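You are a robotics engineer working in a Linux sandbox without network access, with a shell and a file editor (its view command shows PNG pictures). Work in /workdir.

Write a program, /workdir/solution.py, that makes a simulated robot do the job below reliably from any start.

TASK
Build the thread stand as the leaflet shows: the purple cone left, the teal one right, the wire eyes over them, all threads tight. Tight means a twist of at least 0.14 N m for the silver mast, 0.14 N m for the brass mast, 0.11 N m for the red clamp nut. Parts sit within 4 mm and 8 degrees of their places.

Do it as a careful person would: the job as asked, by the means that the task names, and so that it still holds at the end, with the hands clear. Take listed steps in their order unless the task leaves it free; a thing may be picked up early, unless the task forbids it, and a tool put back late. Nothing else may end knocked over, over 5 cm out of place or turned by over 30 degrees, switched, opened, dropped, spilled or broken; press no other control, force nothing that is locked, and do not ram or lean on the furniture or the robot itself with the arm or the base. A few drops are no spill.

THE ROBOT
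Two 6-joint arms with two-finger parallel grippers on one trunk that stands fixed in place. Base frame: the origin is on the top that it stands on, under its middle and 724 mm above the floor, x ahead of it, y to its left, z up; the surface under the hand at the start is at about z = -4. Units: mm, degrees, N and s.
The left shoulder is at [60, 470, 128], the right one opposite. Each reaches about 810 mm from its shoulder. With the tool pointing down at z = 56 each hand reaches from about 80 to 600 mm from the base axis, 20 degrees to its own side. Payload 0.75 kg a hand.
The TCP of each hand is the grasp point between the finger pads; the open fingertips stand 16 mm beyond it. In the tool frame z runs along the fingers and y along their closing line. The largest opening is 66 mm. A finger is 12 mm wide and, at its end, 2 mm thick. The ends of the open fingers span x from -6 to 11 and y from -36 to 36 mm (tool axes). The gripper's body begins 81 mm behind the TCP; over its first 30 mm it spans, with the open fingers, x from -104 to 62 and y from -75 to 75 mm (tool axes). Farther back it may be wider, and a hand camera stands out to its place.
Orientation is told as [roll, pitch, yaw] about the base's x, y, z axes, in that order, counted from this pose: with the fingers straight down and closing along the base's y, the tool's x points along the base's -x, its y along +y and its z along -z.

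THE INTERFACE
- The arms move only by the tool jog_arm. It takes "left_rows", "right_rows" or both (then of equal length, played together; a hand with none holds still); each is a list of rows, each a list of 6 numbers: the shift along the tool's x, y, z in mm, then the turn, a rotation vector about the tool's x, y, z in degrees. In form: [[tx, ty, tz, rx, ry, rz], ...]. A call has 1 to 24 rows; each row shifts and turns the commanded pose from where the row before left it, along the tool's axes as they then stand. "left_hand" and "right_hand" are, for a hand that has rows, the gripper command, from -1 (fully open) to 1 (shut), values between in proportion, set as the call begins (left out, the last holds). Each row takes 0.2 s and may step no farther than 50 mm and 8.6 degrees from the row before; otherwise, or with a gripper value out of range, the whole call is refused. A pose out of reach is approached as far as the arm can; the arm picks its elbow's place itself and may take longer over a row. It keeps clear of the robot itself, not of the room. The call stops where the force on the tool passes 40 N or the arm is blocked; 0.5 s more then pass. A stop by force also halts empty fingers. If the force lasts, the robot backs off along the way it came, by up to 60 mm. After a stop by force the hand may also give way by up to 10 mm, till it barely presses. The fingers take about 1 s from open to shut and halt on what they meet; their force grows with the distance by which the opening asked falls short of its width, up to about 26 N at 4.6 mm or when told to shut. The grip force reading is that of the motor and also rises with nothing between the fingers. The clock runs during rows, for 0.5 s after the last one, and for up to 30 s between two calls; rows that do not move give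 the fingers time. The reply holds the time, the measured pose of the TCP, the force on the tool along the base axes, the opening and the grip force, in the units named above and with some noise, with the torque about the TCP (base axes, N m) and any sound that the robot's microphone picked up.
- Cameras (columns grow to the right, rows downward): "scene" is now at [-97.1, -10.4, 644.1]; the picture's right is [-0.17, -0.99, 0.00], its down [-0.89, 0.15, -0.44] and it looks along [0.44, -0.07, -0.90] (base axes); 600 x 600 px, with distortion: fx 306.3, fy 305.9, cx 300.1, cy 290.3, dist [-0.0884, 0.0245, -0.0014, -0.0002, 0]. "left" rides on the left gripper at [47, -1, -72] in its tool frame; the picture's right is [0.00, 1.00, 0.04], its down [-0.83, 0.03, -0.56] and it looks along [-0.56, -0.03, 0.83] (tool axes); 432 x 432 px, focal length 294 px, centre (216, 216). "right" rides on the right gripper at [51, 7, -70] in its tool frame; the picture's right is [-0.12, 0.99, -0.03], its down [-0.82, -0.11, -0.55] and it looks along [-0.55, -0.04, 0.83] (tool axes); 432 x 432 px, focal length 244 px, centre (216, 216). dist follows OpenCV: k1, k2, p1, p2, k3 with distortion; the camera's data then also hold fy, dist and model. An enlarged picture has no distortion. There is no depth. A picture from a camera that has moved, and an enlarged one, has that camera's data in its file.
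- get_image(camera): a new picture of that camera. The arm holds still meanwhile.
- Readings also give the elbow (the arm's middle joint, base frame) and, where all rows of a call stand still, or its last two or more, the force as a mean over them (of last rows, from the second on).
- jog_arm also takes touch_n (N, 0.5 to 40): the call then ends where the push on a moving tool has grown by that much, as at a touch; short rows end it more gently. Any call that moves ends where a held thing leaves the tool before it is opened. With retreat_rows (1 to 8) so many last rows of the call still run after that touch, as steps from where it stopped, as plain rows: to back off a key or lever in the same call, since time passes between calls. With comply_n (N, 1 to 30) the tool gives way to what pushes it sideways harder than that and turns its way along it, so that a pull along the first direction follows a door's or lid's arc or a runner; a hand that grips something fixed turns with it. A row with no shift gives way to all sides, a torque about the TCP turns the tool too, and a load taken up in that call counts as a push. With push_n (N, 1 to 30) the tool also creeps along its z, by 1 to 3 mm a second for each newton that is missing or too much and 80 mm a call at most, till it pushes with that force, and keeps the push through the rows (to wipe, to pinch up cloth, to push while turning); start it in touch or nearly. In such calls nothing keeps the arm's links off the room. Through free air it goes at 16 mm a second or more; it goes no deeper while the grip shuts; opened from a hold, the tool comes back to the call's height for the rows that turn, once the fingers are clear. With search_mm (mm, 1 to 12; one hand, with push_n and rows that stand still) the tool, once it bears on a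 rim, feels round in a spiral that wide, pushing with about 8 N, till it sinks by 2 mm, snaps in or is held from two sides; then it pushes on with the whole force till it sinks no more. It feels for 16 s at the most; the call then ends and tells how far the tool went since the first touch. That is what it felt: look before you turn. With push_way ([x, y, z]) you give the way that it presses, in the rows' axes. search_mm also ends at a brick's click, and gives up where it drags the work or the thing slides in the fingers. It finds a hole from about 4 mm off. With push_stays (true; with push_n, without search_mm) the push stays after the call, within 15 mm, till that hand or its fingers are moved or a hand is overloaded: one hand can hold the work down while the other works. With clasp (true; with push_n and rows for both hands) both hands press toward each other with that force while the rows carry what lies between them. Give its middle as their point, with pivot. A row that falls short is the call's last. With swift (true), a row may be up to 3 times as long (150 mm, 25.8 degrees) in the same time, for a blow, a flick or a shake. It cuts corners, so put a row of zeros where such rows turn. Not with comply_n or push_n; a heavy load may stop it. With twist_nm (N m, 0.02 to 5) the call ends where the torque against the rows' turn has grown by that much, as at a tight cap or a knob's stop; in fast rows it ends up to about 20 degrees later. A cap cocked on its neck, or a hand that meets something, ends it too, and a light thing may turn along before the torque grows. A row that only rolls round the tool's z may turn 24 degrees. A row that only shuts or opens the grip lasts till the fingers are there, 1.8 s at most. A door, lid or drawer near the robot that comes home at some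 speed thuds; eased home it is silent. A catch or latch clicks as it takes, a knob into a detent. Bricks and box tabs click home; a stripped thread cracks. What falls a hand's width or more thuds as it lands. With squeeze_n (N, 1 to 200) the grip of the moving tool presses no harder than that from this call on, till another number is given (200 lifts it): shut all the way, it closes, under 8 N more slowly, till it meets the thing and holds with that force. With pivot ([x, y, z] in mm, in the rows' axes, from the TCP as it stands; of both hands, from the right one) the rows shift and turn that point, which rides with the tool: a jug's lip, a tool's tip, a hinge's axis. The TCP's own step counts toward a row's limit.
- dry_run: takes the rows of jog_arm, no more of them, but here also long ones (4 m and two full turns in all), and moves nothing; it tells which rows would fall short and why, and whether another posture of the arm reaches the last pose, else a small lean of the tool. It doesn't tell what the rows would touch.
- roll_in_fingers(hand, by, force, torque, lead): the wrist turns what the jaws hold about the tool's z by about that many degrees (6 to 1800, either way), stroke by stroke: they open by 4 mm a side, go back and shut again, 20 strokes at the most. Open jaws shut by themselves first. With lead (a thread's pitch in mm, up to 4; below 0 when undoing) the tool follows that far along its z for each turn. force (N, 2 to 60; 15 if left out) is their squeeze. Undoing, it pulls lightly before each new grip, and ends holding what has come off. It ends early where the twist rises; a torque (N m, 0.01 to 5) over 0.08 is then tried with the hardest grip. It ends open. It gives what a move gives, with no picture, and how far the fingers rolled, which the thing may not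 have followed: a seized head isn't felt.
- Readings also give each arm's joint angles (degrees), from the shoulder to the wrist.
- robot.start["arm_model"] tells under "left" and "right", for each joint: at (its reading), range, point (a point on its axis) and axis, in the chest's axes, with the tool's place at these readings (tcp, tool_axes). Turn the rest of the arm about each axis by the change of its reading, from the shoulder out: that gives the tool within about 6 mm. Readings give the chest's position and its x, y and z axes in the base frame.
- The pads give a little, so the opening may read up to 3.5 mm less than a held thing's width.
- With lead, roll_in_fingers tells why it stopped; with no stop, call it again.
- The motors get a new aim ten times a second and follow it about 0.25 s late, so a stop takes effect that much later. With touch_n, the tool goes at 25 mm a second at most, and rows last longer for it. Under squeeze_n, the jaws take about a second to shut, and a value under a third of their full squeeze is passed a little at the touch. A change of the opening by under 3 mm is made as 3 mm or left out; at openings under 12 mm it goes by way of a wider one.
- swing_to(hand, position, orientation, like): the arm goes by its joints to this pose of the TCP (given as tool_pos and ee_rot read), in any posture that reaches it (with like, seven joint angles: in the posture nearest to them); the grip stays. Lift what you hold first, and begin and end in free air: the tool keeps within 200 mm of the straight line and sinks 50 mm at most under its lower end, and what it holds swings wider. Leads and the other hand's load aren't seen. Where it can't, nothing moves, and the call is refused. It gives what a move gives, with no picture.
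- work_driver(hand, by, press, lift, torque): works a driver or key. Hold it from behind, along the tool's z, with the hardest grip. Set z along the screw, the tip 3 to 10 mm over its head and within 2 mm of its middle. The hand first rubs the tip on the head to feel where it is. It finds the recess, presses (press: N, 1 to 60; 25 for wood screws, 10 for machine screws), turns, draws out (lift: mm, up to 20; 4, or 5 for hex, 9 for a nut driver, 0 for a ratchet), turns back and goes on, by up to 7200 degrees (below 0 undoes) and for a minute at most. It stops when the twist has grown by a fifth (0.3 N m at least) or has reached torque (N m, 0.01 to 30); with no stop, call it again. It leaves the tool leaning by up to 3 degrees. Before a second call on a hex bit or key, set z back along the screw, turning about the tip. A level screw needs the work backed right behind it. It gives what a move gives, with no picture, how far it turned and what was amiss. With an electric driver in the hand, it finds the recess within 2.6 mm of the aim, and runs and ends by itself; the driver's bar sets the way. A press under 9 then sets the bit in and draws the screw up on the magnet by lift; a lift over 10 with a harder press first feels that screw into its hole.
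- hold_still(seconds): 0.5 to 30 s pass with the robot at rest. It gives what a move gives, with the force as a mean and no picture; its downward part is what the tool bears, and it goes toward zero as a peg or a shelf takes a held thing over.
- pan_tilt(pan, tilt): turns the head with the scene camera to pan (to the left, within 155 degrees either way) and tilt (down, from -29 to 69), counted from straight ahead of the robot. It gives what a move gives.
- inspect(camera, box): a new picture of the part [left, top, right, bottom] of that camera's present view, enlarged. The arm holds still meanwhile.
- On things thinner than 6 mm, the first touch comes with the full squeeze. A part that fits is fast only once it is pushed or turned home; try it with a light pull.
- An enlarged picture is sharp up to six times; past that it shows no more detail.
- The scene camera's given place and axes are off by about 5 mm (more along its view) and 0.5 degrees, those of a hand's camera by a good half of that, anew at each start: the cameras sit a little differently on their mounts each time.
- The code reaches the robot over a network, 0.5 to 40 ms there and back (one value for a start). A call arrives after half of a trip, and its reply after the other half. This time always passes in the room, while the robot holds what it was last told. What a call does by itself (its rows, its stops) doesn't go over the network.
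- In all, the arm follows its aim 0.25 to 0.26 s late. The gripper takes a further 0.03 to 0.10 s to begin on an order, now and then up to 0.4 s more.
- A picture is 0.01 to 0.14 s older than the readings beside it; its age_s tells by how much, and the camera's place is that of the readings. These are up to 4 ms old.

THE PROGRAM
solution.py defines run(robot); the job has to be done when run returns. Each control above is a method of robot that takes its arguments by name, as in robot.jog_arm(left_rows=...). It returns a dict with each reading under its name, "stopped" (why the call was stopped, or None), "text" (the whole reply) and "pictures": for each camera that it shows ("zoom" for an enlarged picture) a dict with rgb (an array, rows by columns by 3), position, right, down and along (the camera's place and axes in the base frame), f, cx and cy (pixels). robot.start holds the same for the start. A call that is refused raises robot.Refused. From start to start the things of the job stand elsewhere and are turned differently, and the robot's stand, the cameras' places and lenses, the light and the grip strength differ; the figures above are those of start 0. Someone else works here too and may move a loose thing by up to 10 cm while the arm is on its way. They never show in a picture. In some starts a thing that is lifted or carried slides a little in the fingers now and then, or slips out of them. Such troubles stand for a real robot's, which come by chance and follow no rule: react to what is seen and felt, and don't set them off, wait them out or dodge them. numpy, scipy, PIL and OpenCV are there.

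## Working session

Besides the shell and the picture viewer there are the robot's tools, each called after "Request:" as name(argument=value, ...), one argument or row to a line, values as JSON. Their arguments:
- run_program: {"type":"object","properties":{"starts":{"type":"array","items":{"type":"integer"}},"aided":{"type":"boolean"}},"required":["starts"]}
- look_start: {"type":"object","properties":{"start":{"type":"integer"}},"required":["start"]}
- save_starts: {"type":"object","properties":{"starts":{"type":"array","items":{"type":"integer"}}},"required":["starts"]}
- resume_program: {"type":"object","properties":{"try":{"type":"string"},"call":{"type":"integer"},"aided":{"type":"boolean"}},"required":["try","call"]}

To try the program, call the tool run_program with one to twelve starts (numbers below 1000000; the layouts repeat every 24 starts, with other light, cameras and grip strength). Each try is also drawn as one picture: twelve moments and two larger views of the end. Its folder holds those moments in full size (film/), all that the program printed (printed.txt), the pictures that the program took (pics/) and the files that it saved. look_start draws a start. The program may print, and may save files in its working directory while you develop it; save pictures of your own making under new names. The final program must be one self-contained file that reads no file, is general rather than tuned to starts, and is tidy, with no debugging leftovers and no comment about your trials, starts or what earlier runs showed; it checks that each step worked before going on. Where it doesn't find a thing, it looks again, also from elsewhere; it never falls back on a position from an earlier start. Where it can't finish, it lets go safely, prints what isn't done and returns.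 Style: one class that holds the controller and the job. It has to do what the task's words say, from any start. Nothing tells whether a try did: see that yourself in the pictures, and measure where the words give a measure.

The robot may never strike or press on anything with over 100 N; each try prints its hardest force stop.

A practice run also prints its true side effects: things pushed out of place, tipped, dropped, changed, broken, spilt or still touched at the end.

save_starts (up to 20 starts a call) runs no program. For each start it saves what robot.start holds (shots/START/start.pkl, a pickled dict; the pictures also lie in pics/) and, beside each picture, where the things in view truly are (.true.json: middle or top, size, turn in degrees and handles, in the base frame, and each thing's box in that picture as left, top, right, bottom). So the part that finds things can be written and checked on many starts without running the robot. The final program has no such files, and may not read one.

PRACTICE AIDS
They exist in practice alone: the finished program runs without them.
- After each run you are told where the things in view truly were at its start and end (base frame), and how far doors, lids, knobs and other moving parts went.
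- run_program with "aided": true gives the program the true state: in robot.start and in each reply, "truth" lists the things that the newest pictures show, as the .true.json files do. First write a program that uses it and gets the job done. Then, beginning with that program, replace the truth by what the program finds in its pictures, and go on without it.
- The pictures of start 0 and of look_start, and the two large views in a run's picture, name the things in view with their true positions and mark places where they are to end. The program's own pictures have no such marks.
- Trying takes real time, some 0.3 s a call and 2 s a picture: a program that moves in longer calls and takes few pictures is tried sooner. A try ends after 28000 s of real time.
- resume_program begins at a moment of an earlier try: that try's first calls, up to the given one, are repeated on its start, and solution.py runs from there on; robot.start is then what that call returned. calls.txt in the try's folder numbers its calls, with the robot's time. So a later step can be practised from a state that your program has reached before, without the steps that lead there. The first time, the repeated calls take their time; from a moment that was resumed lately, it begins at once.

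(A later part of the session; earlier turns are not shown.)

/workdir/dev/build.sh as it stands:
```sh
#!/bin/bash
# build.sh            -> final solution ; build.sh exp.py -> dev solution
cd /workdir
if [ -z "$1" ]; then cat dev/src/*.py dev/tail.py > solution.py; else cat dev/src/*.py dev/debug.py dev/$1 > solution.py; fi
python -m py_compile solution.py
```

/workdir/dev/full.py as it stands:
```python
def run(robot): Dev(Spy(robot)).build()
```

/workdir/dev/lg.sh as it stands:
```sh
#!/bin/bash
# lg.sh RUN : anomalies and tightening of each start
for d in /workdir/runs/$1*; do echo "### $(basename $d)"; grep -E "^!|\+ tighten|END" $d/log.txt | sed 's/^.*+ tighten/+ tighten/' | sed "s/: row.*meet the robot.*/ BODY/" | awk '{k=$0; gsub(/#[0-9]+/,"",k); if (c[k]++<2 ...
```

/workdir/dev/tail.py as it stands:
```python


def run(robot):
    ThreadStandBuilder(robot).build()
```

View /tmp/p105.png

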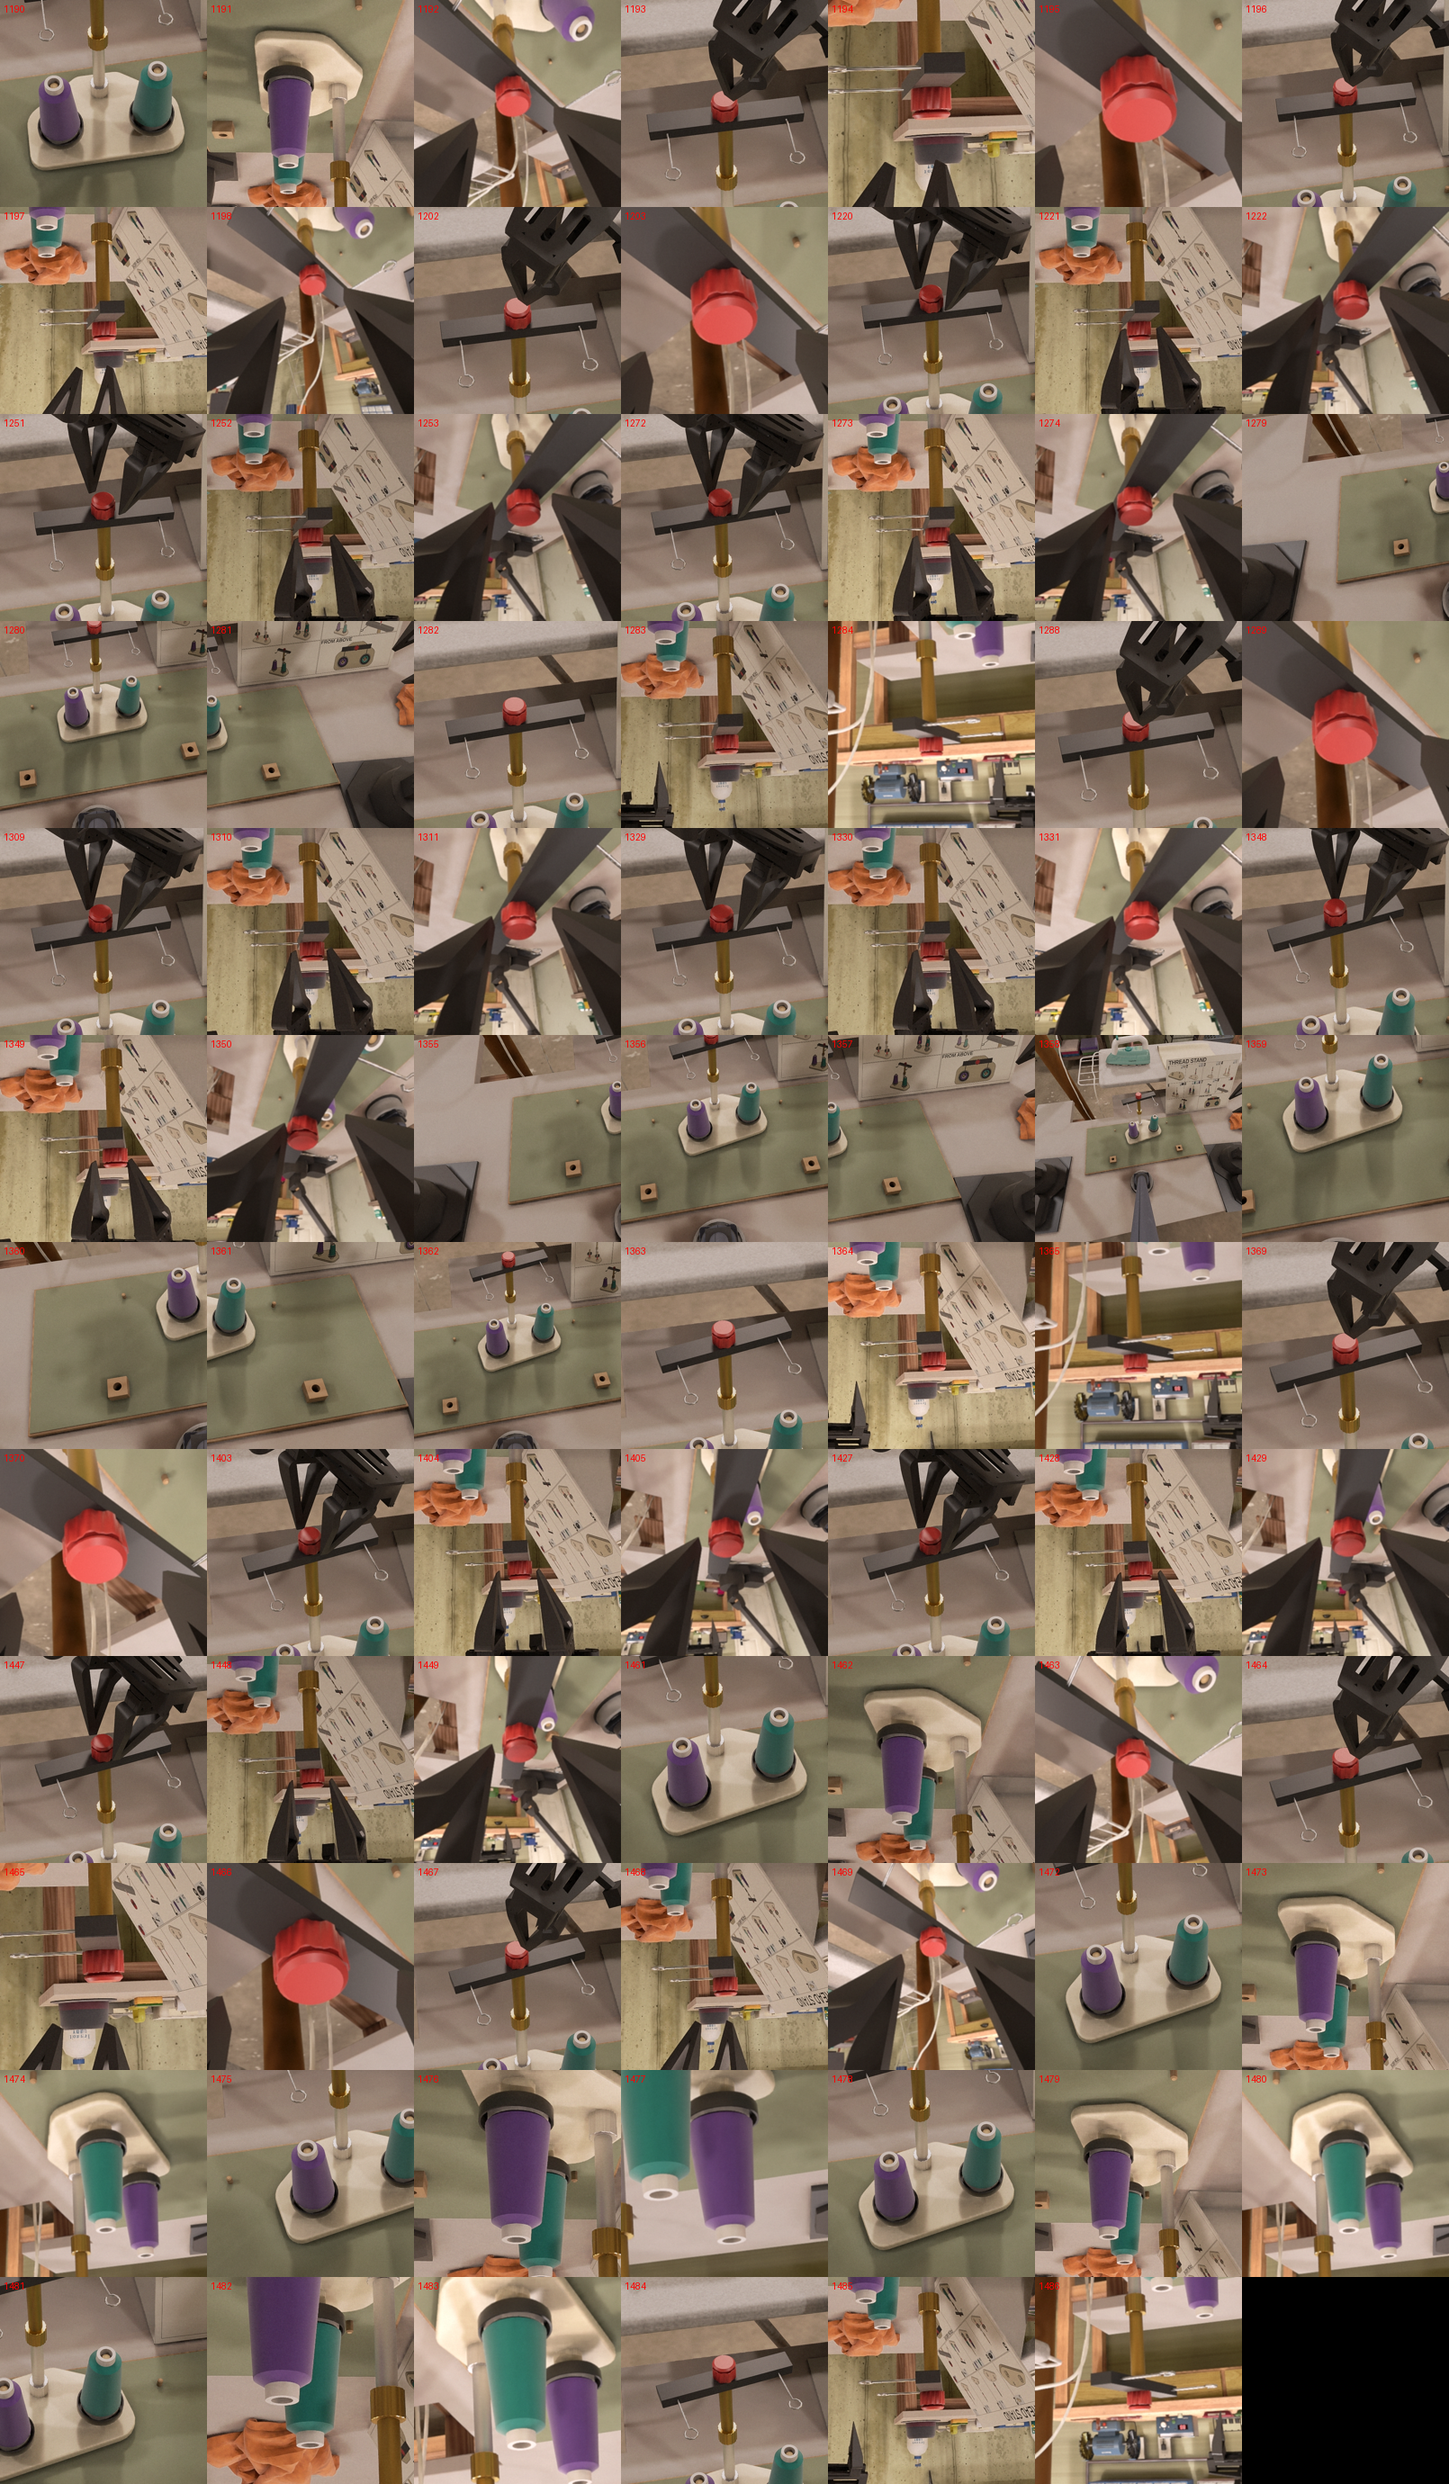

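```bash
cd /workdir; f=$(ls shots/*/pics/*scene.true.json | head -1); head -c 900 $f; echo; cat dev/src/d_motion.py
```

```text
{"time_s": 0.0, "things": [{"name": "thread guide bar", "centre": [148.0, -37.0, 13.0], "size": [149.0, 78.0, 11.0], "yaw": 90.0, "tilt": 0, "foot_top_z": [7.0, 19.0], "box": [258, 298, 327, 341]}, {"name": "wooden spindle", "centre": [150.0, 135.0, 67.0], "size": [11.0, 11.0, 119.0], "yaw": 101.0, "tilt": 0, "foot_top_z": [7.0, 126.0], "box": [196, 307, 215, 331]}, {"name": "cone saucer", "centre": [173.0, 233.0, 14.0], "size": [57.0, 55.0, 13.0], "yaw": 70.0, "tilt": 0, "foot_top_z": [7.0, 20.0], "box": [156, 313, 183, 339]}, {"name": "purple serger cone", "centre": [346.0, 271.0, 58.0], "size": [49.0, 46.0, 101.0], "yaw": -178.0, "tilt": 0, "foot_top_z": [7.0, 108.0], "box": [133, 238, 166, 273]}, {"name": "wooden spindle", "centre": [148.0, -208.0, 67.0], "size": [11.0, 11.0, 119.0], "yaw": -121.0, "tilt": 0, "foot_top_z": [7.0, 126.0], "box": [364, 281, 380, 307]}, {"name": "cone sa

    # ------------------------------------------------------------ moving

    def command(self, control, **arguments):
        """Runs one of the robot's moving controls and takes in its readings."""
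        reply = getattr(self.robot, control)(**arguments)
        for arm in self.arms:
            before = arm.joints
            self.read(arm, reply)
            keep = 0.98 * np.exp(-2 * length(arm.joints - before))
            arm.play.value = motion(keep * step_of(arm.play.value))
            self.doubt(arm.play, PLAY * np.sqrt(1 - keep ** 2), keep=keep)
        return reply

    def jog(self, arm, rows, **options):
        rows = np.round(np.asarray(rows, float), 3).tolist()
        return self.command("jog_arm", **{arm.name + "_rows": rows}, **options)

    def fingers(self, arm, opening, squeeze=200):
        order = {arm.name + "_hand": float(np.clip(1 - 2 * opening / OPEN, -1, 1))}
        return self.jog(arm, np.zeros((3, 6)), squeeze_n=squeeze, **order)

    def follow(self, arm, path, effort=1.0, strain=0.3, **options):
        """Runs through joint readings, aiming ahead of sag and friction; returns a stop's reason.

        A lag of more than so many degrees of strain is put down to a drift of the aim.
        """
        longest = np.array([49, 8.5]) * (3 if options.get("swift") else 1)
        for piece in np.array_split(path, 1 + len(path) // 23):
            aims, lead = [arm.joints - sag(arm.joints) + arm.lead], arm.lead
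            for before, joints in zip([arm.joints, *piece], piece):
                most = effort * stiction(joints)
                lead = np.clip(lead + 20 * (joints - before), -most, most)
                aims.append(joints - sag(joints) + lead)
            rows = rows_through(links(np.array(aims + aims[-1:]))[-1])
            rows /= np.maximum(length(rows.reshape(-1, 2, 3)) / longest, 1).max(1)[:, None]
            stopped = self.jog(arm, rows, **options)["stopped"]
            most = stiction(arm.joints) + strain * DEG
            lag = 0 if stopped else aims[-1] - arm.joints
            arm.lead = np.clip(sag(arm.joints) + lag, -most, most)
            if (part := self.load(arm)) and arm.opening < 0.4 * GRIPS[part.kind].width:
                part.known, part.holder = False, None
                raise RuntimeError(f"the {part.name} has left the fingers")
            if stopped:
                return stopped
        return None

    def glide(self, arm, goal, pace=10):
        """Moves the tool straight toward a world pose, as far as it reaches, at mm a row."""
        start = self.place(arm)
        count = length((step_of(inv(start) @ goal) / spread(pace, 4)).reshape(2, 3)).max()
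        path = self.joints_at(arm, between(start, goal, int(count) + 1))
        if (able := np.logical_and.accumulate(slack(path) > -7)).any():
            self.follow(arm, path[able])

    def settle(self, arm, goal, within=1.0, tip=(0, 0, 10)):
        """Creeps up to a pose, till a point of the tool is near enough or proves blocked."""
        joints, effort, last, nearest = self.joints_at(arm, goal), 0, 0, np.inf
        for count in range(16):
            error = inv(goal) @ self.place(arm)
            miss = max(length(turned(goal, carry(error, tip) - tip) * (1, 1, 0.6)),
                       length(step_of(error)[3:]) / DEG)
            nearest = min(nearest, miss)
            if miss < within + 0.13 * max(count - 5, 0) or count > 4 and nearest > 4:
                break
            way = np.sign(joints - arm.joints) * (abs(joints - arm.joints) > NEAR_ENOUGH)
            effort, last = abs(way) * np.where(way == last, effort + 0.2, 0.5).clip(max=2.3), way
            self.follow(arm, joints[None], effort, 0.3 if count < 2 else 5)

    def load(self, arm):
        """The part that a hand holds, if any."""
        return next((part for part in self.parts if part.holder is arm), None)

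    def clearance(self, arm, opening, ignore=None, alone=False):
        """A function that tells how near the arm and its load come to anything at given joints."""
        hand, load, other = hand_balls(opening), self.load(arm), self.other(arm)
        if load and load is not ignore:
            cloud = carry(load.own.value, skin(load.solids, 12)) / self.scale.value
            hand = np.vstack([hand, np.c_[cloud, np.ones(len(cloud))]])
        tree = cKDTree(self.obstacles(ignore))
        posture = other.rest if alone else other.joints
        robot = np.vstack([self.body(other, posture, hand_balls(other.opening)),
                           self.fixed(FIXED_BALLS)])

        def gaps(joints):
            balls = self.body(arm, joints, hand)[..., len(ARM_BALLS[1]):, :]
            centres, radii = balls[..., :3], balls[..., 3]
            to_things = tree.query(centres, distance_upper_bound=80)[0]
            to_ground = centres[..., 2] - self.ground(centres)
            to_robot = (cdist(centres.reshape(-1, 3), robot[:, :3]) - robot[:, 3]).min(1)
            to_back = room_behind(centres, 50 * (radii < 15))
            nearest = np.min([to_things, to_ground, to_robot.reshape(radii.shape), to_back], 0)
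            return (nearest - radii - np.clip(radii - 9, -4, 6)).min(-1)
        return gaps

    def obstacles(self, ignore):
        return np.vstack([self.cloud(thing) for thing in self.standing() if thing is not ignore])

    def other(self, arm):
        return self.arms[arm is self.arms[0]]

    def sweep(self, start, end):
        """Joint readings from one posture to another, a row apart."""
        steps = length(rows_through(links(np.linspace(start, end, 6))[-1]).reshape(-1, 2, 3))
        return np.linspace(start, end, 2 + int(5 * (steps / (28, 6.5)).max()))[1:]

    def permitted(self, arm, tools):
        """Asks the robot whether its own body lets an arm go to some world poses, with a margin."""
        joints = self.joints_at(arm, np.array(tools))
        path = np.vstack([np.linspace(arm.joints, joints[0], 6), joints + (0, 0, DEG, 0, 0, 0)])
        rows = rows_through(links(path)[-1]).round(3).tolist()
        verdict = self.robot.dry_run(**{arm.name + "_rows": rows})["text"]
        return all(int(row) < 5 for row in re.findall(r"\d+", verdict.split("(")[0]))

    def route(self, arm, goal):
        """The postures on the shortest way to a world pose that keeps clear of everything."""
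        gaps, random = self.clearance(arm, arm.opening), np.random.default_rng(0)
        tools = np.array([self.place(arm), goal])
        ends = self.joints_at(arm, tools)
        vias = np.linspace(*ends, 5).repeat(40, 0) + random.uniform(0.2, 1, (200, 1)) * DEG \
            * random.normal((0, -20, 10, 0, 0, 0), (12, 20, 20, 4, 15, 4), (200, 6))
        vias = vias[(slack(vias) > 0) & (gaps(vias) > 20)]
        above = np.vstack([self.joints_at(arm, shift(z=rise) @ tools) for rise in (50, 100, 160)])
        nodes = np.vstack([ends, above[slack(above) > 0], vias[::1 + len(vias) // 40]])
        at_ends = gaps(ends)

        @cache
        def leg(one, two):
            path = np.linspace(nodes[one], nodes[two], 2 * len(self.sweep(*nodes[[one, two]])) + 3)
            return gaps(path), cdist(self.bones(arm, path)[-1][:, :3, 3], tools[:, :3, 3])

        for wanted in (18, 11, 5):
            def free(one, two):
                room, from_ends = leg(min(one, two), max(one, two))
                needed = (at_ends - 2 + from_ends * wanted / 120).min(1).clip(max=wanted)
                return (room > needed).all()

            if way := shortest_way(cdist(*[nodes * (3, 3, 2, 1, 1, 0.3)] * 2) + 0.2, free):
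                return nodes[way[1:]]
        raise RuntimeError(f"the {arm.name} arm has no free way")

    def travel(self, arm, goal):
        for posture in self.route(arm, goal):
            if stopped := self.follow(arm, self.sweep(arm.joints, posture)):
                raise RuntimeError(f"the {arm.name} arm was stopped: {stopped}")

    def parked(self, arm):
        return abs(arm.rest - arm.joints).max() < 5 * DEG

    def park(self, arm):
        """Takes an empty hand to where it waits and its camera watches the board."""
        if not self.parked(arm):
            self.travel(arm, self.bones(arm, arm.rest)[-1])
        if arm.opening < OPEN - 4:
            self.fingers(arm, OPEN)

    def standing(self):
        """All things whose places are known and that no hand holds."""
        return [thing for thing in self.things if thing.known and not self.held(thing)]

    def held(self, thing):
        return any(thing.holder is arm for arm in self.arms)

    def vantages(self, arm):
        """Takes an arm through several postures over the board, and pauses in each."""
        x, y, _ = carry(inv(self.root(arm)), (0, 0, 0))
        for bearing, reach, height, tilt, bank, twist in (
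                (-10, 300, 230, 10, 20, 0), (10, 360, 200, 0, -15, 80), (0, 470, 190, 0, 0, 150),
                (-8, 440, 185, 5, 0, -85), (8, 430, 270, 25, 0, 0)):
            goal = self.root(arm) @ spin("z", np.arctan2(y, x) + arm.side * bearing * DEG) \
                @ shift(reach, 0, height - 120) @ spin("y", -tilt * DEG) @ spin("x", bank * DEG) \
                @ spin("z", -arm.side * twist * DEG) @ DOWN
            joints = self.joints_at(arm, goal)
            if slack(joints) > 0 and self.clearance(arm, OPEN)(joints) > 30:
                self.travel(arm, goal)
                yield
        self.park(arm)
```

```bash
cd /workdir; sed -n 420,620p dev/src/a_head.py; ls dev
```

```text
def slack(joints):
    """How far the joints are from their nearest limit, in degrees."""
    return np.minimum(joints - LIMITS[:, 0], LIMITS[:, 1] - joints).min(-1) / DEG


def grips(spot, tilt, headings):
    """Tool poses round a part's axis that lean from it by some degrees, in the part's frame."""
    height = spot.height + np.copysign(3 * np.sin(tilt * DEG), np.cos(tilt * DEG))
    return shift(z=height) @ spin("z", np.asarray(headings) * DEG) @ spin("y", -tilt * DEG) \
        @ DOWN @ shift(z=-spot.depth)


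def gape(spot):
    """The opening with which the fingers pass over a part."""
    return min(spot.width + 18, OPEN)


def weight_on(joints):
    """Rough torque of the arm's own weight on each joint, in N m."""
    frames = links(joints)
    spots, axes = np.stack([frame[..., :3, 3] for frame in frames], -2), joint_axes(frames)
    torque = 0
    for link, newtons, along in ((1, 8, 200), (2, 7.5, 180), (4, 7, 90)):
        lever = carry(frames[link], [0, 0, along])[..., None, :] - spots
        torque += (np.cross(lever, [0, 0, -newtons]) * axes).sum(-1) * (np.arange(6) <= link)
    return torque / 1000


def sag(joints):
    """How far the joints hang from their aim."""
    return weight_on(joints) * np.array([0, 0.19, 0.17, 0.4, 0.4, 0]) * DEG


def stiction(joints):
    """How far the aim has to lead before the joints follow."""
    return (np.array([0.27, 0.25, 0.25, 0.18, 0.16, 0.2]) + 0.065 * abs(weight_on(joints))) * DEG


def hand_balls(opening):
    """The fingers, the gripper and its cameras as balls (x, y, z, radius) in the tool frame."""
    balls = [(0, y, -98, 21) for y in np.linspace(-60, 60, 7)]
    balls += [(0, 0, -135, 36), (0, 0, -170, 36), (52, 0, -82, 17), (32, 0, -100, 17),
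              (-45, 0, -135, 20), (-85, 0, -140, 35)]
    for z in (13, 8, 2, -5, -14, -25, -38, -54, -70):
        radius, half = np.clip(1 + 0.18 * (16 - z), 3, 14), min(6 + 0.28 * (16 - z), 24)
        across = np.linspace(radius / 2 - half, half - radius / 2, int(1.4 * half / radius) + 1)
        balls += [(x, side * (opening / 2 + radius - 1.5), z, radius)
                  for x in across for side in (1, -1)]
    return np.array(balls)


# ---------------------------------------------------------------- pictures

SURE, LIKELY = 0.62, 0.45  # shares of a part's outline that lie on edges


def camera_pose(picture):
    axes = np.c_[picture["right"], picture["down"], picture["along"]]
    return pose(picture["position"], Rotation.from_matrix(axes).as_matrix())


def coloured(rgb, colour):
    """Mask of the pixels that have a colour; the picture's brightest areas count as white."""
    image = cv2.GaussianBlur(rgb.astype(np.float32), (0, 0), 1)
    light = image.mean(2)
    white = np.median(image[light >= np.percentile(light, 85)], 0)
    hue, saturation, value = cv2.split(cv2.cvtColor(image / white, cv2.COLOR_RGB2HSV))
    middle, tolerance, dullest, richest, darkest, brightest = COLOURS[colour]
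    return ((abs((hue - middle + 180) % 360 - 180) <= tolerance)
            & (saturation >= dullest) & (saturation <= richest)
            & (value >= darkest) & (value <= brightest)).astype(np.float32)


def gradients(image):
    """Colour gradients; differences of hue count more than those of light."""
    image = np.log(cv2.GaussianBlur(image.astype(np.float32), (0, 0), 0.8) + 40)
    image = 2.5 * image - 1.5 * image.mean(2, keepdims=True)
    return cv2.Sobel(image, -1, 1, 0) / 4, cv2.Sobel(image, -1, 0, 1) / 4


def edge_field(view, shrink):
    """Edge directions of the shrunk picture as complex numbers of the doubled angle."""
    if shrink not in view.fields:
        dx, dy = gradients(cv2.resize(view.rgb, None, fx=1 / shrink, fy=1 / shrink,
                                      interpolation=cv2.INTER_AREA))
        slope = dx + 1j * dy
        view.fields[shrink] = (slope ** 2).sum(2) / ((abs(slope) ** 2).sum(2) + 0.005)
    return view.fields[shrink]


def pixels(view, points):
    """Pixels of points that are given in the camera's frame."""
    density = view.focal / np.maximum(points[..., 2], 1)
    return np.stack([view.centre[k] + density * points[..., k] for k in (0, 1)], -1)


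def pixel_normals(points, ways):
    return unit(np.cross(points, ways)[..., :2])


def values_at(image, spots):
    """The image's values at some pixels; zero outside it."""
    x, y = np.moveaxis(np.rint(spots).astype(np.int32), -1, 0)
    inside = (x >= 0) & (y >= 0) & (x < image.shape[1]) & (y < image.shape[0])
    return image.ravel()[(y * image.shape[1] + x) * inside] * inside


def edge_score(view, points, ways, grain):
    """How well the points of many outlines (camera frame) agree with the edges within a grain."""
    shrink = max(1, round(grain * view.focal / max(np.median(points[:, 0, 2]), 40)))
    normals = pixel_normals(points if ways.ndim == 3 else points.mean(0), ways)
    field = values_at(edge_field(view, shrink), (pixels(view, points) + 0.5) / shrink - 0.5)
    return (field * (normals[..., 0] - 1j * normals[..., 1]) ** 2).real


def balanced(scores):
    """One score for each outline, high only where all its stretches agree."""
    return np.mean([piece.mean(1).clip(0) ** 0.5 for piece in np.array_split(scores, 8, 1)], 0)


def edges_near(view, spots, normals, reach):
    """Offsets and strengths of the four best edges along each normal."""
    steps = np.arange(-reach - 1, reach + 2)
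    where = (spots[:, None] + steps[:, None] * normals[:, None]).astype(np.float32)
    dx, dy, light = (cv2.remap(image, where, None, cv2.INTER_LINEAR)
                     for image in (*view.slopes, view.light))
    nx, ny = normals.T[..., None, None]
    across, along = length(dx * nx + dy * ny), length(dy * nx - dx * ny)
    strength = ((across - 0.025) / 0.08).clip(0, 1) * (2 - 4 * along / (across + 1e-6)).clip(0, 1)
    before, here, after = ((across * light)[:, k:k + len(steps) - 2] for k in range(3))
    peak = (here > before) & (here >= after)
    bend = np.minimum(before - 2 * here + after, -1e-6)
    offsets = steps[1:-1] + peak * 0.5 * (before - after) / bend
    strength = strength[:, 1:-1] * peak
    best = np.argsort(-strength, 1)[:, :4]
    return np.take_along_axis(offsets, best, 1), np.take_along_axis(strength, best, 1)


def measure(outline, reach):
    """Filter rows of a projected outline, with the edges within so many millimetres of it."""
    view, local = outline.view, outline.local
    density, normals = view.focal / local[:, 2], pixel_normals(local, outline.along)
    span = int(np.clip(reach * np.median(density), 2, 40) + 1)
    offsets, strengths = edges_near(view, pixels(view, local), normals, span)
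    pull = np.c_[normals, -(normals * local[:, :2]).sum(1) / local[:, 2]] * density[:, None]
    weight = min(1, (6 + outline.thing.radius / 8) / len(local))
    return (np.c_[pull, np.cross(local, pull)] @ outline.slopes, offsets, strengths,
            reach * density / 2, np.hypot(0.5, 0.3 * density), np.full(len(local), weight))
__pycache__
a1.py
b0.py
ba.py
ba2.py
build.sh
collect.py
debug.py
drop.py
ed.py
final_candidate1.py
ft.py
full.py
k1.py
k2.py
k3.py
k_008_start0.pkl
k_008_start3.pkl
kin.py
lg.sh
load.py
shapes0.py
sl.py
src
src_v1
sv.py
t1.py
t10.py
t11.py
t2.py
t3.py
t3.sh
t4.py
t5.py
t6.py
t7.py
t8.py
t9.py
tail.py
tools.py
vis.py
x1.py
x10.py
x11.py
x2.py
x3.py
x4.py
x5.py
x6.py
x7.py
x8.py
x9.py
```

```bash
cd /workdir; dev/build.sh full.py; wc -l solution.py; df -h /workdir | tail -1
```

```text
1879 solution.py
/dev/vda        252G   12G   70G  14% /
```

Request:
run_program(
  starts=[105,112,102,93],
)

```text
start 105: the program ran to its end; ended at 1724 s after 1632 calls; force stops 0; side effects: none; picture: runs/039_start105/film.png
truly, at the start (base frame, mm): thread guide bar middle [137.0, -47.0, 10.0], turned 96.0 degrees; wooden spindle middle [144.0, 144.0, 66.0], turned 93.0 degrees; cone saucer middle [353.0, 176.0, 9.0], turned -176.0 degrees; purple serger cone middle [297.0, -318.0, 56.0], turned 41.0 degrees; wooden spindle middle [154.0, -213.0, 66.0], turned 88.0 degrees; cone saucer middle [212.0, -352.0, 11.0], turned 4.0 degrees; teal serger cone middle [287.0, 254.0, 56.0], turned 18.0 degrees; silver mast middle [300.0, 133.0, 64.0], turned -171.0 degrees; brass mast middle [327.0, -197.0, 65.0], turned 74.0 degrees; red clamp nut middle [212.0, -238.0, 14.0], turned 105.0 degrees; thread stand foot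 middle [273.0, -26.0, 22.0], turned -85.0 degrees; thread stand parts board middle [226.0, -30.0, 8.0], turned -85.0 degrees; iron heat dial middle [724.0, 18.0, 230.0], turned to 0.0 degrees (shut 0.0, open 270.0); iron middle [723.0, 33.0, 227.0], turned -85.0 degrees; leaflet middle [511.0, -390.0, 125.0], turned -86.0 degrees
truly, at the end (base frame, mm): thread guide bar middle [282.0, -24.0, 229.0], turned -86.0 degrees; cone saucer middle [243.0, 30.0, 46.0], turned 79.0 degrees; purple serger cone middle [242.0, 29.0, 95.0], turned 35.0 degrees; cone saucer middle [251.0, -86.0, 46.0], turned 141.0 degrees; teal serger cone middle [251.0, -86.0, 95.0], turned 20.0 degrees; silver mast middle [310.0, -23.0, 80.0], turned 0.0 degrees; brass mast middle [310.0, -23.0, 186.0], turned -114.0 degrees; red clamp nut middle [310.0, -23.0, 245.0], turned -82.0 degrees; leaflet middle [511.0, -390.0, 125.0], turned -86.0 degrees; orange t-shirt middle [306.0, -692.0, 19.0], its own corners (two of the hem, then the upper outer ends) [[324.0, -698.0, -6.0], [285.0, -643.0, -6.0], [261.0, -609.0, -2.0], [378.0, -758.0, -6.0]], the middle of its top edge [295.0, -578.0, -6.0], 24% lying open; thread stand foot middle [273.0, -26.0, 22.0], turned -85.0 degrees
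truly, parts that move: iron heat dial turns from 0 (shut) to 270 (open) degrees: 0 at the start, 0 to 0 on the way, 0 at the end
Mishap: the guide bar does not go on.

start 112: the program ran to its end; ended at 1703 s after 1665 calls; force stops 0; side effects: none; picture: runs/039_start112/film.png
truly, at the start (base frame, mm): thread guide bar middle [142.0, -56.0, 13.0], turned 96.0 degrees; wooden spindle middle [101.0, 112.0, 65.0], turned 19.0 degrees; cone saucer middle [19.0, 194.0, 9.0], turned 175.0 degrees; purple serger cone middle [187.0, 296.0, 45.0], turned 122.0 degrees; wooden spindle middle [182.0, -211.0, 65.0], turned -42.0 degrees; cone saucer middle [192.0, -380.0, 3.0], turned 29.0 degrees; teal serger cone middle [339.0, -278.0, 57.0], turned 112.0 degrees; silver mast middle [280.0, 110.0, 64.0], turned 150.0 degrees; brass mast middle [316.0, -188.0, 65.0], turned -4.0 degrees; red clamp nut middle [99.0, 75.0, 16.0], turned 143.0 degrees; thread stand foot middle [256.0, -29.0, 24.0], turned -80.0 degrees; thread stand parts board middle [213.0, -37.0, 11.0], turned -80.0 degrees; leaflet middle [520.0, -347.0, 129.0], turned -80.0 degrees; iron heat dial middle [704.0, 57.0, 235.0], turned to 0.0 degrees (shut 0.0, open 270.0); iron middle [701.0, 72.0, 232.0], turned -80.0 degrees
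truly, at the end (base frame, mm): thread guide bar middle [265.0, -28.0, 221.0], turned -80.0 degrees; wooden spindle middle [224.0, 20.0, 80.0], turned 26.0 degrees; cone saucer middle [223.0, 21.0, 47.0], turned -85.0 degrees; purple serger cone middle [224.0, 20.0, 94.0], turned 105.0 degrees; wooden spindle middle [242.0, -89.0, 80.0], turned -3.0 degrees; cone saucer middle [242.0, -89.0, 47.0], turned 174.0 degrees; teal serger cone middle [243.0, -89.0, 94.0], turned -178.0 degrees; silver mast middle [292.0, -24.0, 79.0], turned -35.0 degrees; brass mast middle [292.0, -24.0, 180.0], turned -169.0 degrees; red clamp nut middle [292.0, -24.0, 235.0], turned -159.0 degrees; leaflet middle [520.0, -347.0, 129.0], turned -80.0 degrees; orange t-shirt middle [354.0, -689.0, 22.0], its own corners (two of the hem, then the upper outer ends) [[372.0, -693.0, -2.0], [329.0, -642.0, -2.0], [301.0, -610.0, 2.0], [432.0, -748.0, -3.0]], the middle of its top edge [332.0, -576.0, -2.0], 24% lying open; thread stand foot middle [257.0, -30.0, 24.0], turned -80.0 degrees; thread stand parts board middle [213.0, -38.0, 11.0], turned -80.0 degrees
truly, parts that move: iron heat dial turns from 0 (shut) to 270 (open) degrees: 0 at the start, 0 to 0 on the way, 0 at the end

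start 102: the program ran to its end; ended at 1403 s after 1275 calls; force stops 0; side effects: none; picture: runs/039_start102/film.png
truly, at the start (base frame, mm): thread guide bar middle [155.0, -10.0, 13.0], turned 99.0 degrees; wooden spindle middle [111.0, 153.0, 68.0], turned -79.0 degrees; cone saucer middle [241.0, 284.0, 14.0], turned 93.0 degrees; purple serger cone middle [228.0, 168.0, 59.0], turned -168.0 degrees; wooden spindle middle [176.0, -189.0, 68.0], turned -90.0 degrees; cone saucer middle [225.0, -345.0, 9.0], turned 161.0 degrees; teal serger cone middle [328.0, -238.0, 59.0], turned -70.0 degrees; silver mast middle [344.0, -109.0, 66.0], turned 105.0 degrees; brass mast middle [297.0, 145.0, 67.0], turned -68.0 degrees; red clamp nut middle [351.0, 154.0, 10.0], turned -175.0 degrees; thread stand foot middle [274.0, 6.0, 25.0], turned -79.0 degrees; thread stand parts board middle [229.0, -2.0, 11.0], turned -79.0 degrees; iron heat dial middle [720.0, 95.0, 239.0], turned to 0.0 degrees (shut 0.0, open 270.0); leaflet middle [546.0, -301.0, 128.0], turned -81.0 degrees; iron middle [716.0, 110.0, 235.0], turned -79.0 degrees
truly, at the end (base frame, mm): thread guide bar middle [307.0, 14.0, 230.0], turned -92.0 degrees; cone saucer middle [272.0, 72.0, 49.0], turned 109.0 degrees; purple serger cone middle [273.0, 72.0, 97.0], turned 170.0 degrees; wooden spindle middle [272.0, -44.0, 83.0], turned -81.0 degrees; cone saucer middle [271.0, -43.0, 49.0], turned -48.0 degrees; teal serger cone middle [272.0, -44.0, 97.0], turned -29.0 degrees; silver mast middle [334.0, 13.0, 82.0], turned 152.0 degrees; brass mast middle [334.0, 13.0, 187.0], turned 4.0 degrees; red clamp nut middle [334.0, 13.0, 245.0], turned -90.0 degrees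; leaflet middle [546.0, -301.0, 128.0], turned -81.0 degrees; orange t-shirt middle [374.0, -653.0, 22.0], its own corners (two of the hem, then the upper outer ends) [[393.0, -657.0, -3.0], [349.0, -606.0, -3.0], [321.0, -574.0, 1.0], [453.0, -712.0, -3.0]], the middle of its top edge [352.0, -540.0, -3.0], 24% lying open
truly, parts that move: iron heat dial turns from 0 (shut) to 270 (open) degrees: 0 at the start, 0 to 0 on the way, 0 at the end

start 93: the program ran to its end; ended at 1137 s after 1087 calls; force stops 0; side effects: none; picture: runs/039_start93/film.png
truly, at the start (base frame, mm): thread guide bar middle [132.0, -27.0, 11.0], turned 86.0 degrees; wooden spindle middle [138.0, 128.0, 64.0], turned 61.0 degrees; cone saucer middle [284.0, 287.0, 7.0], turned 24.0 degrees; purple serger cone middle [225.0, 181.0, 55.0], turned 50.0 degrees; wooden spindle middle [130.0, -213.0, 64.0], turned 166.0 degrees; cone saucer middle [177.0, -352.0, 12.0], turned 43.0 degrees; teal serger cone middle [263.0, -282.0, 55.0], turned -127.0 degrees; silver mast middle [301.0, -198.0, 63.0], turned 107.0 degrees; brass mast middle [308.0, 105.0, 64.0], turned -47.0 degrees; red clamp nut middle [251.0, -336.0, 14.0], turned 0.0 degrees; thread stand foot middle [264.0, -46.0, 22.0], turned -91.0 degrees; thread stand parts board middle [219.0, -45.0, 9.0], turned -91.0 degrees; leaflet middle [457.0, -410.0, 127.0], turned -91.0 degrees; iron heat dial middle [719.0, -52.0, 236.0], turned to 0.0 degrees (shut 0.0, open 270.0); iron middle [719.0, -37.0, 232.0], turned -91.0 degrees
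truly, at the end (base frame, mm): thread guide bar middle [275.0, -47.0, 223.0], turned -93.0 degrees; wooden spindle middle [243.0, 10.0, 80.0], turned 43.0 degrees; cone saucer middle [243.0, 10.0, 46.0], turned -154.0 degrees; purple serger cone middle [243.0, 11.0, 93.0], turned 20.0 degrees; wooden spindle middle [238.0, -103.0, 80.0], turned 174.0 degrees; cone saucer middle [238.0, -103.0, 46.0], turned 163.0 degrees; teal serger cone middle [238.0, -103.0, 93.0], turned -75.0 degrees; silver mast middle [302.0, -49.0, 78.0], turned -82.0 degrees; brass mast middle [302.0, -49.0, 182.0], turned 119.0 degrees; red clamp nut middle [302.0, -49.0, 238.0], turned -145.0 degrees; leaflet middle [457.0, -410.0, 127.0], turned -91.0 degrees; orange t-shirt middle [225.0, -711.0, 20.0], its own corners (two of the hem, then the upper outer ends) [[243.0, -719.0, -5.0], [210.0, -660.0, -5.0], [189.0, -623.0, -1.0], [289.0, -785.0, -5.0]], the middle of its top edge [227.0, -596.0, -5.0], 24% lying open; thread stand foot middle [266.0, -47.0, 22.0], turned -92.0 degrees; thread stand parts board middle [219.0, -44.0, 9.0], turned -91.0 degrees
truly, parts that move: iron heat dial turns from 0 (shut) to 270 (open) degrees: 0 at the start, 0 to 0 on the way, 0 at the end
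```

```bash
cd /workdir; dev/lg.sh 039 200 30; echo; grep -n "STAND\|FOOT" runs/039_start102/log.txt | cut -c1-170
```

```text
### 039_start102
+ tighten silver mast True n 29 w [21.7 21.7 21.7 22.2 23. ] T [25 21 17 39 31] median 1
!  #536 track foot 8->77% [ 16.6   5.   -0.    0.   -0.  -12.2]
+ tighten brass mast False n 36 w [19.9 19.6  0.   0.   0. ] T [ 9 20  3  6  7] median 4
+ tighten brass mast True n 1 w [22.2] T [52] median 52
+ tighten clamp nut True n 39 w [24.5 23.6 23.6 23.9 24.5] T [ 4 11 26 27 26] median 3
== END [] t=1400
### 039_start105
+ tighten silver mast True n 30 w [21.9 21.9 21.9 21.9 22.4] T [17 14 17 24 45] median 0
!  #265 track brass mast 42->84% [  0.4   0.  -20.5  -0.   -0.4   0.1]
+ tighten brass mast True n 33 w [22.1 22.1 22.1 22.7 23.4] T [ 6 22 28 42 34] median 4
!  #779 track purple cone 87->92% [-0.   0.  -0.1  0.1  0.2 -0.7]
!! #1211 the guide bar does not go on ['mount', 'insert']
+ tighten clamp nut True n 29 w [24.  23.9 23.9 24.4 24.8] T [14 24 31 25 29] median 9
== END [] t=1720
### 039_start112
+ tighten silver mast True n 36 w [20.7 20.7 20.7 21.1 22. ] T [13 13 15 40 25] median 0
+ tighten brass mast True n 33 w [20.9 20.9 20.9 20.9 21.1] T [ 2  9 21 19 44] median 3
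!  #758 track spindle 63->72% [-1.4  7.3 -4.5 12.7  2.4 -0.8]
!  #764 track spindle 31->79% [  0.1  -0.8   6.2 -10.7  -2.3  -4.7]
!  #857 track saucer 26->83% [ 3.  -6.6 -7.8 -1.5 -0.8  4.5]
!  #1234 track clamp nut 71->76% [-0.1 -0.   0.   0.3  0.2 -1.9]
!  #1271 track clamp nut 71->77% [-0.   0.1  0.   0.1  0.1 -1.9]
+ tighten clamp nut True n 27 w [22.5 23.1 23.1 23.2 23.9] T [ 9  7 23 26 32] median 7
== END [] t=1700
### 039_start93
+ tighten silver mast True n 35 w [21.3 21.3 21.3 21.6 22.5] T [ 8  6 14 32 24] median 0
!  #268 track brass mast 43->86% [ -0.3  -0.3 -20.9  -0.3   0.3   0.3]
+ tighten brass mast True n 28 w [21.4 21.4 21.4 22.5 22.9] T [20 26 42 31 24] median 1
+ tighten clamp nut True n 25 w [23.7 23.1 23.1 23.1 23.7] T [ 3 16 20 24 34] median 7
== END [] t=1133

47:+ #185 STAND silver mast at [0.1 0.1 3.4] tilt [-0.2 -0.1] foot [45.8 -0.5 -0.3] 81%
55:+ #241 STAND silver mast at [ 0.1 -0.1  0.8] tilt [-0.3  0.1] foot [47.2 -0.9 -0.8] 79%
62:+ #322 STAND silver mast at [-0.  -0.1 -0.2] tilt [-0.3  0. ] foot [47.3  0.2 -0.2] 74%
78:+ #378 STAND brass mast at [-0.1  0.   3.4] tilt [-0.2  0. ] foot [47.2  0.1 -0.4] 84%
86:+ #425 STAND brass mast at [-0.   0.1  0.6] tilt [-0.2 -0.1] foot [47.9  0.6  0.1] 82%
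97:+ #539 STAND brass mast at [0.2 0.1 0.3] tilt [-0.5 -0.1] foot [ 70.1   3.  -11.7] 78%
105:+ #571 STAND brass mast at [-0.   0.   0.2] tilt [-0.2 -0. ] foot [ 70.    3.  -11.8] 82%
122:+ #631 STAND spindle at [0.2 0.1 0.2] tilt [-0.2 -0.1] foot [ 70.    2.8 -11.8] 93%
138:+ #679 STAND spindle at [-0.3 -0.1  0.2] tilt [-0.2  0. ] foot [ 69.9   3.  -11.8] 92%
153:+ #735 STAND saucer at [-0.   0.4 -0. ] tilt [-0.2  0. ] foot [ 69.9   2.9 -11.7] 84%
170:+ #800 STAND saucer at [0.8 0.6 0.1] tilt [-0.1  0.1] foot [ 69.9   2.9 -11.7] 86%
185:+ #854 STAND purple cone at [0.3 0.3 0. ] tilt [-0. -0.] foot [ 70.    3.1 -11.7] 86%
195:+ #889 FOOT [ 69.9   2.9 -11.7]
203:+ #916 STAND teal cone at [ 0.7 -1.1  0. ] tilt [0.3 0.1] foot [ 69.9   2.8 -11.7] 89%
219:+ #973 STAND guide bar at [ 0.6 -0.3  0.2] tilt [-0.5 -0.1] yaw -0.1 foot [ 69.9   2.9 -11.7] 86%
234:+ #1035 STAND clamp nut at [-0.2 -0.1  5.5] tilt [-0.2  0.6] foot [ 69.9   3.  -11.7] 79%
245:+ #1172 STAND clamp nut at [-0. -0.  1.] tilt [-0.3  0.5] foot [ 69.8   3.1 -11.8] 77%
258:+ #1255 STAND clamp nut at [ 0.1 -0.   0.4] tilt [-0.5  0.7] foot [ 69.9   3.3 -11.7] 81%
264:+ #1266 STAND purple cone at [0.3 0.3 0.2] tilt [ 0.  -0.1] foot [ 70.    3.2 -11.7] 87%
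267:+ #1272 STAND teal cone at [ 0.7 -1.   0.1] tilt [0.2 0.1] foot [ 70.    3.1 -11.7] 90%
```

```bash
cd /workdir; sed -n 48,106p runs/039_start102/log.txt | cut -c1-900; ls runs/039_start102 | grep ck_ | tr '\n' ' '
```

```text
== screw #185 t=179 cpu=45
+ run_down 2.33
  #194 look boa 93%/303 foo 81%/842 sil 80%/530 | arms 0.6 0.0
+ arc silver mast left tilt 0 deg 322.5
 w14.4 T7 F8, w14.6 T8 F9, w14.6 T11 F4,
  #238 look boa 83%/363 foo 75%/1180 d1 sil 77%/459 d2 bra 85%/151 con 78%/158 bar 83%/239 nut 52%/79 | arms 0.4 1.0
  #241 look boa 90%/243 foo 79%/829 sil 79%/633 bra 83%/209 sau 77%/66 con 92%/69 nut 43%/93 | arms 0.2 0.1
+ #241 STAND silver mast at [ 0.1 -0.1  0.8] tilt [-0.3  0.1] foot [47.2 -0.9 -0.8] 79%
== tighten #241 t=257 cpu=48
  #247 look boa 82%/247 foo 77%/770 sil 74%/581 | arms 0.7 0.0
+ arc silver mast left tilt 28 deg 255.0
 w21.7 T-6 F6, w21.7 T7 F5, w21.7 T2 F5, w21.7 T-2 F5, w21.7 T-5 F5, w21.7 T-6 F5, w21.7 T0 F4, w21.7 T-3 F4, w21.7 T5 F5, w21.7 T-4 F4, w21.7 T-3 F4, w21.7 T-12 F5, w21.7 T-4 F11, w21.7 T-7 F9, w21.7 T-4 F9, w21.7 T2 F9, w21.7 T1 F10, w21.7 T9 F7, w21.7 T9 F9, w21.7 T4 F10, w21.7 T0 F9, w21.7 T-1 F10, w21.7 T5 F10, w21.7 T2 F13, w21.7 T25 F4, w21.7 T20 F2, w21.7 T16 F4, w22.2 T39 F3, w23.0 T30 F4,
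  #319 look boa 80%/286 foo 74%/1171 d1 sil 73%/498 d2 bra 83%/133 con 78%/157 bar 84%/208 | arms 0.3 0.3
  #322 look boa 87%/216 foo 76%/800 sil 74%/663 bra 84%/188 sau 81%/66 con 86%/69 nut 41%/89 | arms 0.8 0.0
+ #322 STAND silver mast at [-0.  -0.1 -0.2] tilt [-0.3  0. ] foot [47.3  0.2 -0.2] 74%
+ tighten silver mast True n 29 w [21.7 21.7 21.7 22.2 23. ] T [25 21 17 39 31] median 1
== brass mast #322 t=341 cpu=50
+ plan brass mast left tilt 12 cost 3.0
  #333 look boa 80%/279 foo 72%/508 sil 73%/170 bra 87%/549 sau 93%/73 con 97%/560 nut 51%/186 | arms 0.7 0.0
  #347 look bra 83%/422 boa 83%/178 foo 78%/225 sil 82%/132 sau 84%/158 con 94%/525 nut 47%/174 | arms 0.5 0.2
    brass mast at [  9.7 130.1 -85.9] tilt [ 0.7 -0.1] in hand [12.7 -0.5 59.3] [-11.6   0.5] F [ 0.   0.  -3.6]
  #353 look bra 82%/388 boa 91%/155 foo 82%/191 sil 77%/320 con 83%/87 nut 57%/62 | arms 0.7 0.4
    brass mast at [-0.3  0.  27.9] tilt [-0.2 -0. ] in hand [12.6 -0.6 59.9] [-11.7   0.5] F [-3.   5.8 -2.9]
  #365 look bra 85%/417 boa 93%/167 foo 85%/400 sil 78%/456 sau 76%/64 nut 41%/78 | arms 0.1 0.4
    brass mast at [-0.1  0.5 15. ] tilt [-0.  -0.2] in hand [12.8 -0.6 59.7] [-11.8   0.6] F [-1.5  2.7 -0.9]
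  #369 look bra 86%/419 boa 92%/170 foo 84%/405 sil 75%/390 sau 81%/66 nut 43%/82 | arms 0.6 0.3
    brass mast at [-0.2 -0.1  3.6] tilt [-0.  -0.1] in hand [12.7 -0.5 59.7] [-11.6   0.5] F [ 2.5 -4.9  0.7]

  #375 look boa 80%/374 foo 73%/1151 sil 73%/354 bra 87%/415 spi 81%/70 con 78%/156 bar 85%/246 nut 52%/83 | arms 0.6 0.8
  #378 look boa 92%/187 foo 85%/239 sil 74%/286 bra 84%/671 | arms 0.1 0.2
+ #378 STAND brass mast at [-0.1  0.   3.4] tilt [-0.2  0. ] foot [47.2  0.1 -0.4] 84%
== screw #378 t=391 cpu=57
+ run_down 2.37
  #383 look boa 79%/357 foo 82%/340 sil 72%/290 bra 85%/572 bar 90%/74 | arms 0.4 0.0
+ arc brass mast left tilt 10 deg 232.5
 w14.6 T4 F10, w14.6 T8 F9, w14.6 T5 F9, w14.6 T7 F8,
  #422 look boa 81%/374 foo 74%/1171 sil 78%/334 bra 87%/422 d1 spi 85%/65 con 78%/156 bar 84%/245 nut 50%/83 | arms 0.5 0.5
  #425 look boa 82%/192 foo 72%/244 sil 76%/267 bra 82%/669 | arms 0.6 0.2
+ #425 STAND brass mast at [-0.   0.1  0.6] tilt [-0.2 -0.1] foot [47.9  0.6  0.1] 82%
== tighten #425 t=481 cpu=59
  #431 look boa 81%/273 foo 80%/338 sil 78%/295 bra 83%/608 | arms 0.7 0.1
+ arc brass mast left tilt 28 deg 217.5
 w23.4 T2 F8, w23.4 T-3 F7, w23.4 T-2 F8, w23.4 T-2 F7, w23.4 T4 F6, w23.4 T-2 F7, w23.4 T5 F9, w23.4 T5 F8, w23.4 T2 F6, w23.4 T7 F8, w23.4 T4 F9, w23.4 T2 F9, w23.4 T-4 F6, w23.4 T-4 F7, w23.4 T-2 F3, w23.4 T-9 F5, w23.4 T-1 F5, w23.4 T-2 F5, w23.4 T0 F6, w23.4 T-3 F8, w23.4 T6 F7, w23.4 T4 F9, w23.4 T11 F9, w22.2 T10 F4, w21.9 T20 F4, w21.7 T20 F5, w21.9 T19 F4, w21.9 T35 F4, w22.4 T33 F4, w22.4 T29 F3, w21.5 T2 F5, w19.9 T9 F4, w19.6 T20 F4,  settle [4.1 4.  3.7 3.8 3.4 2.9 2.5 2.4 2.3 2.2]
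 w0.0 T3 F10,  settle [5.9 5.5 5.4 5.2 5.1 5.2]
 w0.0 T5 F9,  settle [6.1 6.6 6.6 4.8 4.8 4.1 3.5 2.6 2.6 2. ]
 w0.0 T7 F8,
  #536 look boa 54%/403 foo 8%/1151 d6 sil 33%/352 d6 bra 35%/383 d6 spi 88%/81 con 79%/160 bar 84%/242 nut 36%/64 | arms 1.3 0.3
!  #536 track foot 8->77% [ 16.6   5.   -0.    0.   -0.  -12.2]
  #539 look boa 83%/155 foo 87%/183 sil 85%/220 bra 78%/675 | arms 0.6 0.3
+ #539 STAND brass mast at [0.2 0.1 0.3] tilt [-0.5 -0.1] foot [ 70.1   3.  -11.7] 78%
+ tighten brass mast False n 36 w [19.9 19.6  0.   0.   0. ] T [ 9 20  3  6  7] median 4
== tighten #539 t=602 cpu=62
  #544 look boa 73%/225 foo 79%/317 sil 81%/293 bra 81%/605 sau 54%/76 con 61%/69 | arms 0.4 0.0
+ arc brass mast left tilt 28 deg 202.5
 w22.2 T52 F8,
  #568 look boa 73%/273 foo 77%/1133 sil 77%/340 bra 84%/399 con 80%/163 con 87%/104 bar 81%/144 nut 42%/92 | arms 0.6 0.3
  #571 look boa 84%/133 foo 85%/193 sil 83%/227 bra 82%/678 | arms 0.0 0.1
+ #571 STAND brass mast at [-0.   0.   0.2] tilt [-0.2 -0. ] foot [ 70.    3.  -11.8] 82%
+ tighten brass mast True n 1 w [22.2] T [52] median 52
ck_1035.pkl ck_1175.pkl ck_185.pkl ck_241.pkl ck_322.pkl ck_378.pkl ck_425.pkl ck_539.pkl ck_571.pkl ck_631.pkl ck_679.pkl ck_73.pkl ck_735.pkl ck_800.pkl ck_854.pkl ck_916.pkl ck_973.pkl 
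```

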